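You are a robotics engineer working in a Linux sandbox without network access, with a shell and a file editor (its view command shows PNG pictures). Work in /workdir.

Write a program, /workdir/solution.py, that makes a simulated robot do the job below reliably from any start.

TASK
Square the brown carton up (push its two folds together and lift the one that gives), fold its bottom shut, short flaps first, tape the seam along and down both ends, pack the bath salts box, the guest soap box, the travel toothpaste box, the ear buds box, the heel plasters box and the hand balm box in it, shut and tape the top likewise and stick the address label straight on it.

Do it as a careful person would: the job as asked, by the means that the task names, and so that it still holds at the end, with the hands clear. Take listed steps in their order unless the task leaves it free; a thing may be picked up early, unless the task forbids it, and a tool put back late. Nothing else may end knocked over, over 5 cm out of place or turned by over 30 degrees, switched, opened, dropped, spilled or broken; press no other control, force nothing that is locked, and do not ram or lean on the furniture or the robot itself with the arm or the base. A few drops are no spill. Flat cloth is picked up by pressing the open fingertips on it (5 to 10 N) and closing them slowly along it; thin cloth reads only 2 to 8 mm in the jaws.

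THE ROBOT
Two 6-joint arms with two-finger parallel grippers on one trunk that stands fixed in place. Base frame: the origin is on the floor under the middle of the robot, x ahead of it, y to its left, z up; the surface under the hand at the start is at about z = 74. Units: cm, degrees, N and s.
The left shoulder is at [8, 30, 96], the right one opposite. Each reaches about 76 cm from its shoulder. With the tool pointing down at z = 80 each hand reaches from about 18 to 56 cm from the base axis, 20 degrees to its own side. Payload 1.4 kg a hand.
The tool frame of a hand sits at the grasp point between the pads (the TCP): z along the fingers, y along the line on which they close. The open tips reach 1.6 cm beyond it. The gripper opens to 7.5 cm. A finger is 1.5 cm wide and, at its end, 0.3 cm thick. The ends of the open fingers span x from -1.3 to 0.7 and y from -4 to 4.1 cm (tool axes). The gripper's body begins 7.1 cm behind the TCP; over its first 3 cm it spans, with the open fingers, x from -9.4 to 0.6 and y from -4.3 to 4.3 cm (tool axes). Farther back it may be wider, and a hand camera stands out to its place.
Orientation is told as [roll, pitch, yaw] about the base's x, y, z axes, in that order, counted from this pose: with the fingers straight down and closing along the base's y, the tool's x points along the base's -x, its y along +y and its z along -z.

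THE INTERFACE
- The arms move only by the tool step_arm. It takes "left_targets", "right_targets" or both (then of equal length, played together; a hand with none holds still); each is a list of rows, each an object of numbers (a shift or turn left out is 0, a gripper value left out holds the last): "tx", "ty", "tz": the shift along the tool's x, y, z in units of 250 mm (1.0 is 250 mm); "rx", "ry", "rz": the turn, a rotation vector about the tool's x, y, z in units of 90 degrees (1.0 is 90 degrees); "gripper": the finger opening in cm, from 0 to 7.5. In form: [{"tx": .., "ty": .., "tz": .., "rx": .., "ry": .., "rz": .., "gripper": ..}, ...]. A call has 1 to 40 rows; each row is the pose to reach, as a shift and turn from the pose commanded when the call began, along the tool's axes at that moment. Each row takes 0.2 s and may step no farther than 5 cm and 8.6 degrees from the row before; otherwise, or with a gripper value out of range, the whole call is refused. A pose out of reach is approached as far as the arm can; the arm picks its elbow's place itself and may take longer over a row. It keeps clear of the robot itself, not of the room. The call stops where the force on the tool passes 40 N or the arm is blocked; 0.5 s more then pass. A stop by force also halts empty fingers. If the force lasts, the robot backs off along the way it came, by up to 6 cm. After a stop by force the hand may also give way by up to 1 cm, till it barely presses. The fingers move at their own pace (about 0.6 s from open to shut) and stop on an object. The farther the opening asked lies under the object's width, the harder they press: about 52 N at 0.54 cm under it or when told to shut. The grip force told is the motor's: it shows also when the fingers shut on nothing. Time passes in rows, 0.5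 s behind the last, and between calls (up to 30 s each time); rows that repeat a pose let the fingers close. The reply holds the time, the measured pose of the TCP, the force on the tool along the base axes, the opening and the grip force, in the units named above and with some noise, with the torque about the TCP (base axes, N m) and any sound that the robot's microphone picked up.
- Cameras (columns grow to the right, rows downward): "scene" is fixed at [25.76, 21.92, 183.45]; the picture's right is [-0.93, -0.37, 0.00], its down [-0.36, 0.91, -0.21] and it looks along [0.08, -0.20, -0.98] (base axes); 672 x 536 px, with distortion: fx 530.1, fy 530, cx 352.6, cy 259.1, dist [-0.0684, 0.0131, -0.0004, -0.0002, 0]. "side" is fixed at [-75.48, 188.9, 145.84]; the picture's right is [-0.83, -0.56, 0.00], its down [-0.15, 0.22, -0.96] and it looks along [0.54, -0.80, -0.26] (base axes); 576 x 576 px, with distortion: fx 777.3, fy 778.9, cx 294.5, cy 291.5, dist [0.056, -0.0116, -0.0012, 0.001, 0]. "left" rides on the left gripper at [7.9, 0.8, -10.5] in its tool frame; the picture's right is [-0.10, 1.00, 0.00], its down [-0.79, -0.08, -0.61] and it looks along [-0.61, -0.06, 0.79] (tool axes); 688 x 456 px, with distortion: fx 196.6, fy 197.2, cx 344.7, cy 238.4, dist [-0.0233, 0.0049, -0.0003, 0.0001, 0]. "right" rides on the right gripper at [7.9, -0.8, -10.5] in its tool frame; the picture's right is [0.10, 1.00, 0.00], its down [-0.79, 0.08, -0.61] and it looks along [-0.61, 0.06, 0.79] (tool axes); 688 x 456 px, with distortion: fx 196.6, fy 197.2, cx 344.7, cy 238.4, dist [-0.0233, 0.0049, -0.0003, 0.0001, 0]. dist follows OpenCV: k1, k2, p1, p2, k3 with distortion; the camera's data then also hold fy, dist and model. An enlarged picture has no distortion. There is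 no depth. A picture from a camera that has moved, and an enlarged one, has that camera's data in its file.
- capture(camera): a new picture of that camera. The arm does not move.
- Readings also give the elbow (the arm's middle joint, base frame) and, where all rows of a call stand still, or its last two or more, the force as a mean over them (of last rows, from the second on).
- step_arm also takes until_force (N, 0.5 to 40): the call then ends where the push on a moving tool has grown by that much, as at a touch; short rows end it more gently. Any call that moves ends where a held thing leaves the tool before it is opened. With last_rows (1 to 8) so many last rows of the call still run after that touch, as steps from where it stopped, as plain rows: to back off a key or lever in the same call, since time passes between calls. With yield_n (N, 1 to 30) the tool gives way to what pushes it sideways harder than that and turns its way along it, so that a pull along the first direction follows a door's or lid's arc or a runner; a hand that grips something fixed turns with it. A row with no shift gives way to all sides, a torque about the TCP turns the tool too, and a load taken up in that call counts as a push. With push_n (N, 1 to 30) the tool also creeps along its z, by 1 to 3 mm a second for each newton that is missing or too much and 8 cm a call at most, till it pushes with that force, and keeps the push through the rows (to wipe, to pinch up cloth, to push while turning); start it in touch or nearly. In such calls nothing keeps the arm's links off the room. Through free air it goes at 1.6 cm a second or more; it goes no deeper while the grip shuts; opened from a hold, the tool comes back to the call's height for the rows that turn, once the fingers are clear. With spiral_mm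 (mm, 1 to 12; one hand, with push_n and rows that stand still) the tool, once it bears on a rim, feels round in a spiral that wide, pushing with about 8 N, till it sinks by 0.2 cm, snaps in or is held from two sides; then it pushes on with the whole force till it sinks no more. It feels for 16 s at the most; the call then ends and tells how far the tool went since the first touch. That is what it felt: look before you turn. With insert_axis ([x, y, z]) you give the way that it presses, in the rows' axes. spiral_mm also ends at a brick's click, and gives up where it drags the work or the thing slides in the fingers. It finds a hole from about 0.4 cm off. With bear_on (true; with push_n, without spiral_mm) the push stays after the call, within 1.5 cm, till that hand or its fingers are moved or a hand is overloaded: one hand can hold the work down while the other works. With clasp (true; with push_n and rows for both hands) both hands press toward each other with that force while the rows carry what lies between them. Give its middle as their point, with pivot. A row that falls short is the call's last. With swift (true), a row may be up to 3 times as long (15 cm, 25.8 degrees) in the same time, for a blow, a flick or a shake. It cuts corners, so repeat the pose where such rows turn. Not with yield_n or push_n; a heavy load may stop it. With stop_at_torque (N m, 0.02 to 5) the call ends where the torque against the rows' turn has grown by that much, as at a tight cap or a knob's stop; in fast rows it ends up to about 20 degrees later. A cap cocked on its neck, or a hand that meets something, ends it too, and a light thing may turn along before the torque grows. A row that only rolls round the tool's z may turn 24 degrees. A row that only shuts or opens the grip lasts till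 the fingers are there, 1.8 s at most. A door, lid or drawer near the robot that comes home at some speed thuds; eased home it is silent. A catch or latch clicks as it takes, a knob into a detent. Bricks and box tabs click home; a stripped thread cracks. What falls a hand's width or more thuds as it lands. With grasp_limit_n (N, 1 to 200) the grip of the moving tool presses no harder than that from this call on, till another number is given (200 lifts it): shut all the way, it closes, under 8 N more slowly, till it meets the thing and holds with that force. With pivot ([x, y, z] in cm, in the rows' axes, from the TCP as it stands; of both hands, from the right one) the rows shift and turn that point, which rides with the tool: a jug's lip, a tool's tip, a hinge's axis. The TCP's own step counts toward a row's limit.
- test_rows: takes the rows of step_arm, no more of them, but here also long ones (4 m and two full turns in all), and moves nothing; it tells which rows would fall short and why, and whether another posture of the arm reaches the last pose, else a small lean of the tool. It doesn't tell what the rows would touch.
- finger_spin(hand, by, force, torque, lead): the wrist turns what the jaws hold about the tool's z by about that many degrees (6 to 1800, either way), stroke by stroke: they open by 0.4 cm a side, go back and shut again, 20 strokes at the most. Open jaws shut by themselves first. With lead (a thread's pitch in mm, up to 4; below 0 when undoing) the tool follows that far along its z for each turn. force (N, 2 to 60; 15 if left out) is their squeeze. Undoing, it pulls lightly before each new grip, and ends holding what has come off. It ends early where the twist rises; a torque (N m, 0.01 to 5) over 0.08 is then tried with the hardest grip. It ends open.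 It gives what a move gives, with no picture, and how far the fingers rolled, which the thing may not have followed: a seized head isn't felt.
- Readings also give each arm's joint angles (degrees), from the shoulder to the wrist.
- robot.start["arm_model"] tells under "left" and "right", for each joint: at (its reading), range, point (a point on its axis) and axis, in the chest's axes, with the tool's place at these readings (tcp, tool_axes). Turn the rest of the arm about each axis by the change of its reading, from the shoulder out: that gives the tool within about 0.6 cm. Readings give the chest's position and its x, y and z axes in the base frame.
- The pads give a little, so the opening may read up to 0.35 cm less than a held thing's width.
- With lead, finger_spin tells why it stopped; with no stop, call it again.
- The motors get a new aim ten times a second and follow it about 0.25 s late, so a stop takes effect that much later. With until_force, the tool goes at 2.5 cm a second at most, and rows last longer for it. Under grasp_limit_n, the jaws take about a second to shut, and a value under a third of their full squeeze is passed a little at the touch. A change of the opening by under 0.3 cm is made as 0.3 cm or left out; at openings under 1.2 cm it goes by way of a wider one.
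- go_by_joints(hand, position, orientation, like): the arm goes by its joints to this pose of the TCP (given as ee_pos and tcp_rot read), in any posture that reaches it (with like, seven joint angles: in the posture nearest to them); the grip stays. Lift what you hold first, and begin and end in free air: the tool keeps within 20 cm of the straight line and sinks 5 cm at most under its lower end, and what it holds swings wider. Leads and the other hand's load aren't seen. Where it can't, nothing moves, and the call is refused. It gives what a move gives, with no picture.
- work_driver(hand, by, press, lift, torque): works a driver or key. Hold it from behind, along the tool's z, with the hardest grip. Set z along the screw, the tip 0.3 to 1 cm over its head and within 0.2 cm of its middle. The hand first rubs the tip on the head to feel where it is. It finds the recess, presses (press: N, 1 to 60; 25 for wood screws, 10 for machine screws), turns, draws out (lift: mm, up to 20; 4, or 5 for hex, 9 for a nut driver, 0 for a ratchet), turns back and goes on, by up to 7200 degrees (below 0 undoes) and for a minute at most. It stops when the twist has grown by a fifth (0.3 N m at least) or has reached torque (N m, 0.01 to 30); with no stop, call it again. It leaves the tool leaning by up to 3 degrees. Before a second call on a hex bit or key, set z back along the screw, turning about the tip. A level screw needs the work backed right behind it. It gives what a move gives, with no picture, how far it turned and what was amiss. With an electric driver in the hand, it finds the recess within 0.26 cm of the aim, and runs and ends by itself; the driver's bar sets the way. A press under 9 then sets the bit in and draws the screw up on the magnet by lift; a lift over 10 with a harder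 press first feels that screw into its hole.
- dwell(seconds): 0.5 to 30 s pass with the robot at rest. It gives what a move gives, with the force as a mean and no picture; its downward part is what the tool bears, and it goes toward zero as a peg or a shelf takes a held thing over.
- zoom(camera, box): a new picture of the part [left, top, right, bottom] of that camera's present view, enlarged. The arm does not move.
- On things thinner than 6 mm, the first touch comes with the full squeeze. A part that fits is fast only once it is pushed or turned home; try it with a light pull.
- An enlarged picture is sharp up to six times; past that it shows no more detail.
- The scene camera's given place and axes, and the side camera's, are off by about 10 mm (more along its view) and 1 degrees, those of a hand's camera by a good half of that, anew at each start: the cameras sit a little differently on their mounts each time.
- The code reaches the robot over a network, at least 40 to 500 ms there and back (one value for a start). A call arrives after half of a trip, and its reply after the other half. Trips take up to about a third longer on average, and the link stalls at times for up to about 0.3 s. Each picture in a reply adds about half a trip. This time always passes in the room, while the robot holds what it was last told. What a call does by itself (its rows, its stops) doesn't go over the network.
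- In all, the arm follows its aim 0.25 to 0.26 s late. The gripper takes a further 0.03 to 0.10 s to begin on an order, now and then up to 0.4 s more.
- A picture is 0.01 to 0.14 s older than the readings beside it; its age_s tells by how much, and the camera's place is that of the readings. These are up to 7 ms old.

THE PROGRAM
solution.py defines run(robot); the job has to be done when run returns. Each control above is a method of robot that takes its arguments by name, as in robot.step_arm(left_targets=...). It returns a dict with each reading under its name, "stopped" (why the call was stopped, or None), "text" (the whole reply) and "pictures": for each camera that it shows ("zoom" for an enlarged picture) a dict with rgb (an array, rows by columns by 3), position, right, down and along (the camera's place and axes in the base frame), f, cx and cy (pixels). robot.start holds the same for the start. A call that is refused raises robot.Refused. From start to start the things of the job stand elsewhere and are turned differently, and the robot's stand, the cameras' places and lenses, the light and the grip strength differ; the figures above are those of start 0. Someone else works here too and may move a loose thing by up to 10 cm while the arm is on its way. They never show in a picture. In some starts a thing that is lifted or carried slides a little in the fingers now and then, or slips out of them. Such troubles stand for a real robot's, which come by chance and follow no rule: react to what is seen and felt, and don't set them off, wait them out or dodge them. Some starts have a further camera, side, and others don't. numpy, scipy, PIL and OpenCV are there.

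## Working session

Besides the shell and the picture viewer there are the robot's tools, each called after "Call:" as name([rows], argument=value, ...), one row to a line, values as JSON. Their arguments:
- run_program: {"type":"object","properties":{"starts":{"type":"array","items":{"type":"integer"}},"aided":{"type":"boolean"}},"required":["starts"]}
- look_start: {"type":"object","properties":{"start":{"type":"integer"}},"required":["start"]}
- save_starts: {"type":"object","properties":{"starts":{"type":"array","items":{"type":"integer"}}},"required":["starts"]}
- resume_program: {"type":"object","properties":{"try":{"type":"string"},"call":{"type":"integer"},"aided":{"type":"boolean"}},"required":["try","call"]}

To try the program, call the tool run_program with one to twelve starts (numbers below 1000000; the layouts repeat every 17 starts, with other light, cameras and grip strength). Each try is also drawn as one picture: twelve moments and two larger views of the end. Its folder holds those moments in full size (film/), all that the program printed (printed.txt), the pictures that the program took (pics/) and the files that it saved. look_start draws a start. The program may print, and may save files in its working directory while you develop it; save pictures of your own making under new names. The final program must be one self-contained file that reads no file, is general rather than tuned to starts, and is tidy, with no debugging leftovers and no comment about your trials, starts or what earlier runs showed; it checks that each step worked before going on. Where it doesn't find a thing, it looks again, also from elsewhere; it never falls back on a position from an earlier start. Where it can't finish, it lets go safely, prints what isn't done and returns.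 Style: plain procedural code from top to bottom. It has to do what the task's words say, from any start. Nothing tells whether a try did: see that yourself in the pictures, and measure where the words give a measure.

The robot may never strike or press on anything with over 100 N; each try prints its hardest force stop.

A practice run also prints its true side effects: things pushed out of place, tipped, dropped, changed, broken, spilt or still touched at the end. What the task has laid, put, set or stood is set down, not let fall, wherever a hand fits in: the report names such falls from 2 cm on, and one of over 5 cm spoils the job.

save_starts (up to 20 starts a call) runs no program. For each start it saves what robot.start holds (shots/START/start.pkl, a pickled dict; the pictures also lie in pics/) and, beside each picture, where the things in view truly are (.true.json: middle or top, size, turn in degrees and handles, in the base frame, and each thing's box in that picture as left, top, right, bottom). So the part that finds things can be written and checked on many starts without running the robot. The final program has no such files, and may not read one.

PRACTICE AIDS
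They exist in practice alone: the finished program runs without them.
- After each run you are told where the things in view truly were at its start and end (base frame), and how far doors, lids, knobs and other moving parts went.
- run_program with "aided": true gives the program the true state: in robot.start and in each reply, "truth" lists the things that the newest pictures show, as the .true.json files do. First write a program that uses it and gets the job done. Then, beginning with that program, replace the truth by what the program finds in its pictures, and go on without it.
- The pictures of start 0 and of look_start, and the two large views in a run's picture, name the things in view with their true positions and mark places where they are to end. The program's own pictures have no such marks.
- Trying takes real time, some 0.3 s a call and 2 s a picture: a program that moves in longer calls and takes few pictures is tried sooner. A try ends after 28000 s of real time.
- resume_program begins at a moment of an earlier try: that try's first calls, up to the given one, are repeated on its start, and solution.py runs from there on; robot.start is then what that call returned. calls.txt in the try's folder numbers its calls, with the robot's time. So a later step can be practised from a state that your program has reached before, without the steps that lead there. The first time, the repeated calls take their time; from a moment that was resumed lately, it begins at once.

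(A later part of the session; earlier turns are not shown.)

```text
606 tape the bottom Trouble: the carton is not to be made out
642 tape the bottom Trouble: the carton is not to be made out
679 tape the bottom Trouble: the carton is not to be made out
709 tape the bottom Trouble: the carton is not to be made out
740 tape the bottom Trouble: the carton is not to be made out
GAVE UP tape the bottom

start 208: the program ran to its end; ended at 2414 s after 991 calls; force stops 0; side effects: none; picture: runs/131_start208/film.png
truly, at the start (base frame, cm): brown carton middle [41.7, 0.3, 74.2], turned -63.0 degrees; bath salts box middle [36.9, 39.8, 76.0], turned -112.0 degrees; brown carton inside top [37.7, -1.7, 81.8], turned -63.0 degrees; guest soap box middle [38.3, 29.3, 75.5], turned 3.0 degrees; travel toothpaste box middle [63.6, 15.8, 75.4], turned 111.0 degrees; ear buds box middle [60.9, -27.8, 75.9], turned -164.0 degrees; heel plasters box middle [52.5, 19.9, 75.2], turned 0.0 degrees; hand balm box middle [34.5, -29.7, 76.0], turned -136.0 degrees; address label middle [60.7, 33.7, 81.5], turned -106.0 degrees; brown carton left wall middle [40.1, 3.5, 74.8], turned to 2.0 degrees (shut 90.0, open 0.0); brown carton left bottom flap middle [32.5, -0.3, 74.8], turned to 0.0 degrees (shut 90.0, open 0.0); brown carton left top flap middle [47.7, 7.3, 74.8], turned to 0.0 degrees (shut 90.0, open 0.0); brown carton front bottom flap middle [33.7, -3.7, 74.2], turned to 0.0 degrees (shut 90.0, open 0.0); brown carton front top flap middle [49.6, 4.3, 74.2], turned to 0.0 degrees (shut 90.0, open 0.0); brown carton back bottom flap middle [40.5, -17.1, 75.1], turned to 0.0 degrees (shut 90.0, open 0.0); brown carton back wall middle [48.4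, -13.1, 75.1], turned to 178.0 degrees (shut 90.0, open 0.0)
truly, at the end (base frame, cm): brown carton middle [51.8, 6.3, 79.2], turned -24.0 degrees; bath salts box middle [49.3, 2.6, 76.6], turned -21.0 degrees; brown carton inside top [48.7, -0.7, 74.8], turned -24.0 degrees; guest soap box middle [53.6, -5.5, 76.2], turned -24.0 degrees; travel toothpaste box middle [43.3, -2.1, 76.1], turned -24.0 degrees; ear buds box middle [49.6, 1.2, 80.4], turned -115.0 degrees; heel plasters box middle [57.0, -0.3, 75.9], turned -22.0 degrees; hand balm box middle [46.8, -4.7, 79.6], turned 156.0 degrees; address label middle [50.4, 2.5, 84.5], turned -114.0 degrees; red tape gun middle [49.7, -44.3, 76.9], turned 0.0 degrees; label feeder middle [63.2, 33.0, 77.7], turned -106.0 degrees; brown carton back wall middle [46.1, -8.0, 79.2], turned to 92.4 degrees (shut 90.0, open 0.0); brown carton back top flap middle [47.7, -4.5, 84.3], turned to 90.1 degrees (shut 90.0, open 0.0); brown carton left top flap middle [42.3, 2.3, 83.9], turned to 90.0 degrees (shut 90.0, open 0.0); brown carton left wall middle [38.8, 3.7, 79.2], turned to 87.6 degrees (shut 90.0, open 0.0); brown carton front top flap middle [50.3, 2.8, 84.3], turned to 90.3 degrees (shut 90.0, open 0.0)
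truly, parts that move: brown carton left wall turns from 90 (shut) to 0 (open) degrees: 2 at the start, 2 to 135 on the way, 87.6 at the end; brown carton left bottom flap turns from 90 (shut) to 0 (open) degrees: 0 at the start, -0.4 to 151.9 on the way, 89.7 at the end; brown carton left top flap turns from 90 (shut) to 0 (open) degrees: 0 at the start, 0 to 144.6 on the way, 90 at the end; brown carton front bottom flap turns from 90 (shut) to 0 (open) degrees: 0 at the start, -1 to 90.4 on the way, 90 at the end; brown carton front top flap turns from 90 (shut) to 0 (open) degrees: 0 at the start, -1.7 to 90.3 on the way, 90.3 at the end; brown carton back bottom flap turns from 90 (shut) to 0 (open) degrees: 0 at the start, -11.3 to 90.4 on the way, 90 at the end; brown carton back wall turns from 90 (shut) to 0 (open) degrees: 178 at the start, 45 to 178 on the way, 92.4 at the end; brown carton back top flap turns from 90 (shut) to 0 (open) degrees: 0 at the start, -3.6 to 90.3 on the way, 90.1 at the end
ALL DONE

start 209: the program ran to its end; ended at 2566 s after 1039 calls; force stops 1, the hardest at 40 N; side effects: none; picture: runs/131_start209/film.png
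truly, at the start (base frame, cm): bath salts box middle [52.3, 31.6, 76.0], turned -140.0 degrees; brown carton inside top [45.8, 3.5, 81.8], turned -90.0 degrees; guest soap box middle [43.6, 20.6, 75.5], turned 149.0 degrees; travel toothpaste box middle [70.2, 3.2, 75.4], turned -93.0 degrees; ear buds box middle [60.4, -30.4, 75.9], turned 28.0 degrees; heel plasters box middle [54.5, 46.1, 75.2], turned -149.0 degrees; hand balm box middle [46.7, -31.2, 76.0], turned -75.0 degrees; address label middle [69.8, 25.5, 81.5], turned -74.0 degrees; brown carton left bottom flap middle [41.8, 7.0, 74.8], turned to 0.0 degrees (shut 90.0, open 0.0); brown carton front bottom flap middle [41.4, 3.5, 74.2], turned to 0.0 degrees (shut 90.0, open 0.0); brown carton left wall middle [50.3, 7.0, 74.8], turned to 2.0 degrees (shut 90.0, open 0.0); brown carton back bottom flap middle [41.3, -11.5, 75.1], turned to 0.0 degrees (shut 90.0, open 0.0); brown carton right bottom flap middle [41.7, -15.0, 74.4], turned to -0.0 degrees (shut 90.0, open 0.0); brown carton left top flap middle [58.8, 7.0, 74.8], turned to 0.0 degrees (shut 90.0, open 0.0); brown carton front top flap middle [59.1, 3.5, 74.2], turned to 0.0 degrees (shut 90.0, open 0.0); brown carton back wall middle [50.2, -11.5, 75.1], turned to 178.0 degrees (shut 90.0, open 0.0)
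truly, at the end (base frame, cm): brown carton middle [52.3, -1.3, 79.2], turned -28.0 degrees; bath salts box middle [48.8, -4.8, 76.6], turned -31.0 degrees; brown carton inside top [48.7, -8.1, 74.8], turned -28.0 degrees; guest soap box middle [53.7, -13.3, 76.2], turned 149.0 degrees; travel toothpaste box middle [43.1, -9.0, 76.2], turned 152.0 degrees; ear buds box middle [49.5, -6.3, 80.4], turned 60.0 degrees; heel plasters box middle [56.9, -8.2, 75.9], turned 151.0 degrees; hand balm box middle [46.6, -12.0, 79.3], turned 152.0 degrees; address label middle [50.3, -4.7, 84.5], turned -118.0 degrees; red tape gun middle [50.8, -45.3, 76.9], turned 5.0 degrees; brown carton back wall middle [45.5, -15.1, 79.2], turned to 92.0 degrees (shut 90.0, open 0.0); brown carton back top flap middle [47.3, -11.7, 84.3], turned to 90.3 degrees (shut 90.0, open 0.0); brown carton right top flap middle [55.3, -11.8, 83.9], turned to 90.0 degrees (shut 90.0, open 0.0); brown carton left top flap middle [42.5, -4.6, 83.9], turned to 90.0 degrees (shut 90.0, open 0.0); brown carton back bottom flap middle [47.3, -11.7, 74.2], turned to 90.0 degrees (shut 90.0, open 0.0); brown carton front top flap middle [50.5, -4.7, 84.3], turned to 90.3 degrees (shut 90.0, open 0.0)
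truly, parts that move: brown carton left bottom flap turns from 90 (shut) to 0 (open) degrees: 0 at the start, -0.1 to 151.4 on the way, 89.7 at the end; brown carton front bottom flap turns from 90 (shut) to 0 (open) degrees: 0 at the start, -0.6 to 90.4 on the way, 90 at the end; brown carton left wall turns from 90 (shut) to 0 (open) degrees: 2 at the start, 2 to 135 on the way, 88 at the end; brown carton back bottom flap turns from 90 (shut) to 0 (open) degrees: 0 at the start, -11.3 to 90.4 on the way, 90 at the end; brown carton right bottom flap turns from 90 (shut) to 0 (open) degrees: -0 at the start, -0 to 151.3 on the way, 89.7 at the end; brown carton left top flap turns from 90 (shut) to 0 (open) degrees: 0 at the start, 0 to 132.2 on the way, 90 at the end; brown carton front top flap turns from 90 (shut) to 0 (open) degrees: 0 at the start, -1.1 to 90.3 on the way, 90.3 at the end; brown carton back wall turns from 90 (shut) to 0 (open) degrees: 178 at the start, 45 to 178 on the way, 92 at the end
113 make room Trouble: a move was stopped
249 square the carton up Trouble: a move was stopped
740 pack the hand balm box Trouble: a move was stopped
ALL DONE

start 135: the program ran to its end; ended at 2303 s after 894 calls; force stops 0; side effects: none; picture: runs/131_start135/film.png
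truly, at the start (base frame, cm): brown carton middle [36.6, 10.4, 74.2], turned -105.0 degrees; bath salts box middle [34.6, 58.5, 76.0], turned 52.0 degrees; brown carton inside top [32.3, 11.6, 81.8], turned -105.0 degrees; guest soap box middle [25.4, 31.3, 75.5], turned -176.0 degrees; travel toothpaste box middle [51.7, 30.1, 75.4], turned -143.0 degrees; ear buds box middle [52.4, -9.7, 75.9], turned -122.0 degrees; heel plasters box middle [28.2, 44.5, 75.2], turned -124.0 degrees; hand balm box middle [24.6, -22.5, 76.0], turned 33.0 degrees; address label middle [44.9, 44.3, 81.5], turned -85.0 degrees; brown carton back bottom flap middle [24.1, -1.7, 75.1], turned to 0.0 degrees (shut 90.0, open 0.0); brown carton back wall middle [32.7, -4.0, 75.1], turned to 178.0 degrees (shut 90.0, open 0.0); brown carton front bottom flap middle [28.0, 12.8, 74.2], turned to 0.0 degrees (shut 90.0, open 0.0); brown carton back top flap middle [41.2, -6.3, 75.1], turned to 0.0 degrees (shut 90.0, open 0.0); brown carton left bottom flap middle [29.3, 16.0, 74.8], turned to 0.0 degrees (shut 90.0, open 0.0); brown carton left wall middle [37.5, 13.8, 74.8], turned to 2.0 degrees (shut 90.0, open 0.0); brown carton front top flap middle [45.1, 8.1, 74.2], turned to 0.0 degrees (shut 90.0, open 0.0)
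truly, at the end (base frame, cm): brown carton middle [52.9, 0.5, 79.2], turned -45.0 degrees; bath salts box middle [48.5, -2.0, 76.6], turned 131.0 degrees; brown carton inside top [47.5, -4.9, 74.8], turned -45.0 degrees; guest soap box middle [50.8, -11.3, 76.2], turned 130.0 degrees; travel toothpaste box middle [42.0, -4.2, 76.1], turned -44.0 degrees; ear buds box middle [48.9, -3.3, 80.4], turned -137.0 degrees; heel plasters box middle [55.3, -7.4, 75.9], turned 136.0 degrees; hand balm box middle [43.9, -8.3, 79.6], turned -45.0 degrees; address label middle [50.0, -2.5, 84.5], turned -137.0 degrees; red tape gun middle [43.0, -36.4, 76.9], turned 8.0 degrees; label feeder middle [47.5, 44.5, 77.7], turned -85.0 degrees; brown carton back wall middle [42.4, -10.7, 79.2], turned to 92.0 degrees (shut 90.0, open 0.0); brown carton back top flap middle [45.1, -8.0, 84.3], turned to 90.1 degrees (shut 90.0, open 0.0); brown carton right top flap middle [52.8, -10.4, 83.9], turned to 90.0 degrees (shut 90.0, open 0.0); brown carton right wall middle [55.6, -13.0, 79.2], turned to 88.0 degrees (shut 90.0, open 0.0); brown carton back bottom flap middle [45.1, -8.0, 74.2], turned to 90.0 degrees (shut 90.0, open 0.0)
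truly, parts that move: brown carton back bottom flap turns from 90 (shut) to 0 (open) degrees: 0 at the start, -12.2 to 90.4 on the way, 90 at the end; brown carton back wall turns from 90 (shut) to 0 (open) degrees: 178 at the start, 47.1 to 178 on the way, 92 at the end; brown carton front bottom flap turns from 90 (shut) to 0 (open) degrees: 0 at the start, -1.2 to 90.3 on the way, 90 at the end; brown carton back top flap turns from 90 (shut) to 0 (open) degrees: 0 at the start, -3.5 to 90.3 on the way, 90.1 at the end; brown carton left bottom flap turns from 90 (shut) to 0 (open) degrees: 0 at the start, 0 to 149.5 on the way, 89.7 at the end; brown carton left wall turns from 90 (shut) to 0 (open) degrees: 2 at the start, 2 to 132.9 on the way, 88 at the end; brown carton front top flap turns from 90 (shut) to 0 (open) degrees: 0 at the start, -0.5 to 90.3 on the way, 90.3 at the end; brown carton left top flap turns from 90 (shut) to 0 (open) degrees: 0 at the start, 0 to 131.2 on the way, 90 at the end
ALL DONE

start 136: the program ran to its end; ended at 2339 s after 1012 calls; force stops 0; side effects: none; picture: runs/131_start136/film.png
truly, at the start (base frame, cm): brown carton middle [39.8, 4.5, 74.2], turned -59.0 degrees; bath salts box middle [43.3, 26.3, 76.0], turned -60.0 degrees; brown carton inside top [36.0, 2.2, 81.8], turned -59.0 degrees; guest soap box middle [31.6, 27.5, 75.5], turned -6.0 degrees; travel toothpaste box middle [60.0, 16.1, 75.4], turned -26.0 degrees; ear buds box middle [63.2, 4.4, 75.9], turned 141.0 degrees; heel plasters box middle [38.9, 44.4, 75.2], turned 6.0 degrees; hand balm box middle [27.3, -25.2, 76.0], turned 65.0 degrees; address label middle [63.1, 33.4, 81.5], turned -91.0 degrees; brown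 carton front bottom flap middle [32.2, -0.1, 74.2], turned to 0.0 degrees (shut 90.0, open 0.0); brown carton left bottom flap middle [30.7, 3.1, 74.8], turned to 0.0 degrees (shut 90.0, open 0.0); brown carton back bottom flap middle [40.0, -12.9, 75.1], turned to 0.0 degrees (shut 90.0, open 0.0); brown carton left wall middle [38.0, 7.5, 74.8], turned to 2.0 degrees (shut 90.0, open 0.0); brown carton back wall middle [47.6, -8.3, 75.1], turned to 178.0 degrees (shut 90.0, open 0.0); brown carton left top flap middle [45.3, 11.9, 74.8], turned to 0.0 degrees (shut 90.0, open 0.0); brown carton front top flap middle [47.4, 9.1, 74.2], turned to 0.0 degrees (shut 90.0, open 0.0)
truly, at the end (base frame, cm): brown carton middle [52.4, -1.2, 79.2], turned -28.0 degrees; bath salts box middle [49.0, -4.6, 76.6], turned 151.0 degrees; brown carton inside top [48.8, -8.0, 74.8], turned -28.0 degrees; guest soap box middle [53.8, -13.3, 76.2], turned -34.0 degrees; travel toothpaste box middle [43.3, -8.8, 76.1], turned 152.0 degrees; ear buds box middle [49.7, -5.8, 80.4], turned -120.0 degrees; heel plasters box middle [56.9, -8.0, 75.9], turned -29.0 degrees; hand balm box middle [46.5, -11.7, 79.6], turned -26.0 degrees; address label middle [50.3, -4.6, 84.5], turned -118.0 degrees; red tape gun middle [48.7, -28.8, 76.9], turned -10.0 degrees; brown carton back wall middle [45.6, -15.0, 79.2], turned to 91.9 degrees (shut 90.0, open 0.0); brown carton back top flap middle [47.4, -11.6, 84.3], turned to 90.1 degrees (shut 90.0, open 0.0); brown carton right top flap middle [55.5, -11.6, 83.9], turned to 90.0 degrees (shut 90.0, open 0.0); brown carton left top flap middle [42.5, -4.5, 83.9], turned to 90.0 degrees (shut 90.0, open 0.0); brown carton back bottom flap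 middle [47.4, -11.6, 74.2], turned to 90.0 degrees (shut 90.0, open 0.0); label feeder middle [65.7, 33.4, 77.7], turned -91.0 degrees
truly, parts that move: brown carton front bottom flap turns from 90 (shut) to 0 (open) degrees: 0 at the start, -1.5 to 90.3 on the way, 90 at the end; brown carton left bottom flap turns from 90 (shut) to 0 (open) degrees: 0 at the start, -0.4 to 143.6 on the way, 89.7 at the end; brown carton back bottom flap turns from 90 (shut) to 0 (open) degrees: 0 at the start, -12.1 to 90.3 on the way, 90 at the end; brown carton left wall turns from 90 (shut) to 0 (open) degrees: 2 at the start, 2 to 131.8 on the way, 88.1 at the end; brown carton back wall turns from 90 (shut) to 0 (open) degrees: 178 at the start, 48.2 to 178 on the way, 91.9 at the end; brown carton left top flap turns from 90 (shut) to 0 (open) degrees: 0 at the start, 0 to 131.1 on the way, 90 at the end; brown carton front top flap turns from 90 (shut) to 0 (open) degrees: 0 at the start, -1.8 to 90.3 on the way, 90.3 at the end; brown carton back top flap turns from 90 (shut) to 0 (open) degrees: 0 at the start, -3.9 to 90.3 on the way, 90.1 at the end
ALL DONE

start 149: the program ran to its end; ended at 1278 s after 639 calls; force stops 0; side effects: none; picture: runs/131_start149/film.png
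truly, at the start (base frame, cm): brown carton middle [39.3, -1.3, 74.2], turned -77.0 degrees; bath salts box middle [36.5, 36.9, 76.0], turned -139.0 degrees; brown carton inside top [34.9, -2.3, 81.8], turned -77.0 degrees; guest soap box middle [45.5, 24.9, 75.5], turned 130.0 degrees; travel toothpaste box middle [65.3, 3.5, 75.4], turned -91.0 degrees; ear buds box middle [66.1, -13.7, 75.9], turned -32.0 degrees; heel plasters box middle [52.5, 38.8, 75.2], turned 90.0 degrees; hand balm box middle [47.6, -33.8, 76.0], turned -98.0 degrees; address label middle [66.6, 25.9, 81.5], turned -119.0 degrees; brown carton front bottom flap middle [30.6, -3.4, 74.2], turned to 0.0 degrees (shut 90.0, open 0.0); brown carton left bottom flap middle [30.2, 0.2, 74.8], turned to 0.0 degrees (shut 90.0, open 0.0); brown carton back bottom flap middle [34.1, -17.9, 75.1], turned to 0.0 degrees (shut 90.0, open 0.0); brown carton left wall middle [38.5, 2.1, 74.8], turned to 2.0 degrees (shut 90.0, open 0.0); brown carton back wall middle [42.7, -15.9, 75.1], turned to 178.0 degrees (shut 90.0, open 0.0); brown carton front top flap middle [47.9, 0.7, 74.2], turned to 0.0 degrees (shut 90.0, open 0.0); brown carton left top flap middle [46.7, 4.1, 74.8], turned to 0.0 degrees (shut 90.0, open 0.0)
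truly, at the end (base frame, cm): brown carton middle [51.2, 9.6, 89.5], turned -8.0 degrees; bath salts box middle [36.5, 36.9, 76.0], turned -139.0 degrees; brown carton inside top [51.9, 14.0, 81.9], turned -8.0 degrees; guest soap box middle [45.5, 25.1, 75.5], turned 131.0 degrees; travel toothpaste box middle [43.6, 51.4, 75.4], turned 28.0 degrees; ear buds box middle [35.9, -39.9, 75.9], turned -19.0 degrees; heel plasters box middle [52.5, 38.8, 75.2], turned 90.0 degrees; hand balm box middle [57.2, -39.6, 76.0], turned 170.0 degrees; address label middle [66.6, 25.9, 81.5], turned -119.0 degrees; brown carton front bottom flap middle [52.3, 17.0, 86.6], turned to 50.9 degrees (shut 90.0, open 0.0); brown carton left bottom flap middle [44.9, 15.1, 82.0], turned to 92.3 degrees (shut 90.0, open 0.0); brown carton left wall middle [40.5, 11.1, 81.8], turned to 87.4 degrees (shut 90.0, open 0.0); red tape gun middle [44.6, -55.1, 76.9], turned 44.0 degrees; brown carton back bottom flap middle [53.0, 17.2, 76.9], turned to 46.1 degrees (shut 90.0, open 0.0); brown carton right bottom flap middle [59.5, 13.2, 81.7], turned to 89.4 degrees (shut 90.0, open 0.0); brown carton left top flap middle [39.3, 2.7, 81.8], turned to 0.9 degrees (shut 90.0, open 0.0)
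truly, parts that move: brown carton front bottom flap turns from 90 (shut) to 0 (open) degrees: 0 at the start, -1.2 to 90.4 on the way, 50.9 at the end; brown carton left bottom flap turns from 90 (shut) to 0 (open) degrees: 0 at the start, 0 to 153.1 on the way, 92.3 at the end; brown carton back bottom flap turns from 90 (shut) to 0 (open) degrees: 0 at the start, -11.7 to 90.3 on the way, 46.1 at the end; brown carton left wall turns from 90 (shut) to 0 (open) degrees: 2 at the start, 2 to 134.7 on the way, 87.4 at the end; brown carton back wall turns from 90 (shut) to 0 (open) degrees: 178 at the start, 45.3 to 178 on the way, 92.6 at the end; brown carton front top flap turns from 90 (shut) to 0 (open) degrees: 0 at the start, 0 to 2 on the way, 0.8 at the end; brown carton left top flap turns from 90 (shut) to 0 (open) degrees: 0 at the start, 0 to 3 on the way, 0.9 at the end; brown carton back top flap turns from 90 (shut) to 0 (open) degrees: 0 at the start, -0.4 to 0.9 on the way, 0.9 at the end
358 tape the bottom Trouble: a move was stopped
446 tape the bottom Trouble: the roller does not get onto the flaps
504 tape the bottom Trouble: a place is out of reach
583 tape the bottom Trouble: a place is out of reach
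631 tape the bottom Trouble: the fingers missed the flap
GAVE UP tape the bottom

start 150: the program ran to its end; ended at 2292 s after 1000 calls; force stops 0; side effects: none; picture: runs/131_start150/film.png
truly, at the start (base frame, cm): brown carton middle [47.3, 5.4, 74.2], turned -97.0 degrees; bath salts box middle [37.7, 39.7, 76.0], turned -99.0 degrees; brown carton inside top [42.8, 5.9, 81.8], turned -97.0 degrees; guest soap box middle [46.0, 24.3, 75.5], turned -84.0 degrees; travel toothpaste box middle [71.0, 6.9, 75.4], turned -80.0 degrees; ear buds box middle [68.3, -11.0, 75.9], turned -83.0 degrees; heel plasters box middle [52.8, 37.1, 75.2], turned -124.0 degrees; hand balm box middle [39.4, -26.5, 76.0], turned -43.0 degrees; address label middle [71.3, 28.5, 81.5], turned -103.0 degrees; brown carton back bottom flap middle [36.6, -8.4, 75.1], turned to 0.0 degrees (shut 90.0, open 0.0); brown carton right bottom flap middle [36.6, -11.9, 74.4], turned to -0.0 degrees (shut 90.0, open 0.0); brown carton front bottom flap middle [38.4, 6.5, 74.2], turned to 0.0 degrees (shut 90.0, open 0.0); brown carton back wall middle [45.5, -9.5, 75.1], turned to 178.0 degrees (shut 90.0, open 0.0); brown carton left bottom flap middle [39.3, 9.9, 74.8], turned to 0.0 degrees (shut 90.0, open 0.0); brown carton left wall middle [47.7, 8.9, 74.8], turned to 2.0 degrees (shut 90.0, open 0.0); brown carton back top flap middle [54.3, -10.5, 75.1], turned to 0.0 degrees (shut 90.0, open 0.0)
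truly, at the end (base frame, cm): brown carton middle [45.9, 1.0, 79.2], turned -58.0 degrees; bath salts box middle [42.7, 0.2, 76.6], turned -57.0 degrees; brown carton inside top [39.4, -3.0, 74.8], turned -58.0 degrees; guest soap box middle [41.8, -9.9, 76.2], turned 122.0 degrees; travel toothpaste box middle [35.3, -1.3, 76.1], turned 123.0 degrees; ear buds box middle [42.1, -2.2, 80.4], turned -144.0 degrees; heel plasters box middle [46.7, -7.0, 75.9], turned 123.0 degrees; hand balm box middle [34.9, -5.2, 79.3], turned 122.0 degrees; address label middle [42.4, -1.3, 84.5], turned -148.0 degrees; red tape gun middle [51.4, -46.4, 76.9], turned -2.0 degrees; brown carton right top flap middle [43.3, -9.6, 83.9], turned to 90.0 degrees (shut 90.0, open 0.0); brown carton right wall middle [45.5, -12.8, 79.2], turned to 87.6 degrees (shut 90.0, open 0.0); brown carton back top flap middle [36.4, -5.6, 84.3], turned to 90.3 degrees (shut 90.0, open 0.0); brown carton back wall middle [33.2, -7.6, 79.2], turned to 92.4 degrees (shut 90.0, open 0.0); brown carton left wall middle [33.6, 6.2, 79.2], turned to 87.6 degrees (shut 90.0, open 0.0); brown carton right bottom flap middle [43.3, -9.6, 74.5], turned to 89.7 degrees (shut 90.0, open 0.0)
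truly, parts that move: brown carton back bottom flap turns from 90 (shut) to 0 (open) degrees: 0 at the start, -12.1 to 90.4 on the way, 90 at the end; brown carton right bottom flap turns from 90 (shut) to 0 (open) degrees: -0 at the start, -0 to 150.2 on the way, 89.7 at the end; brown carton front bottom flap turns from 90 (shut) to 0 (open) degrees: 0 at the start, -0.8 to 90.4 on the way, 90 at the end; brown carton back wall turns from 90 (shut) to 0 (open) degrees: 178 at the start, 45.7 to 178 on the way, 92.4 at the end; brown carton left bottom flap turns from 90 (shut) to 0 (open) degrees: 0 at the start, 0 to 153 on the way, 89.7 at the end; brown carton left wall turns from 90 (shut) to 0 (open) degrees: 2 at the start, 2 to 134.3 on the way, 87.6 at the end; brown carton back top flap turns from 90 (shut) to 0 (open) degrees: 0 at the start, -3.8 to 90.3 on the way, 90.3 at the end; brown carton left top flap turns from 90 (shut) to 0 (open) degrees: 0 at the start, 0 to 144 on the way, 90 at the end
ALL DONE
```

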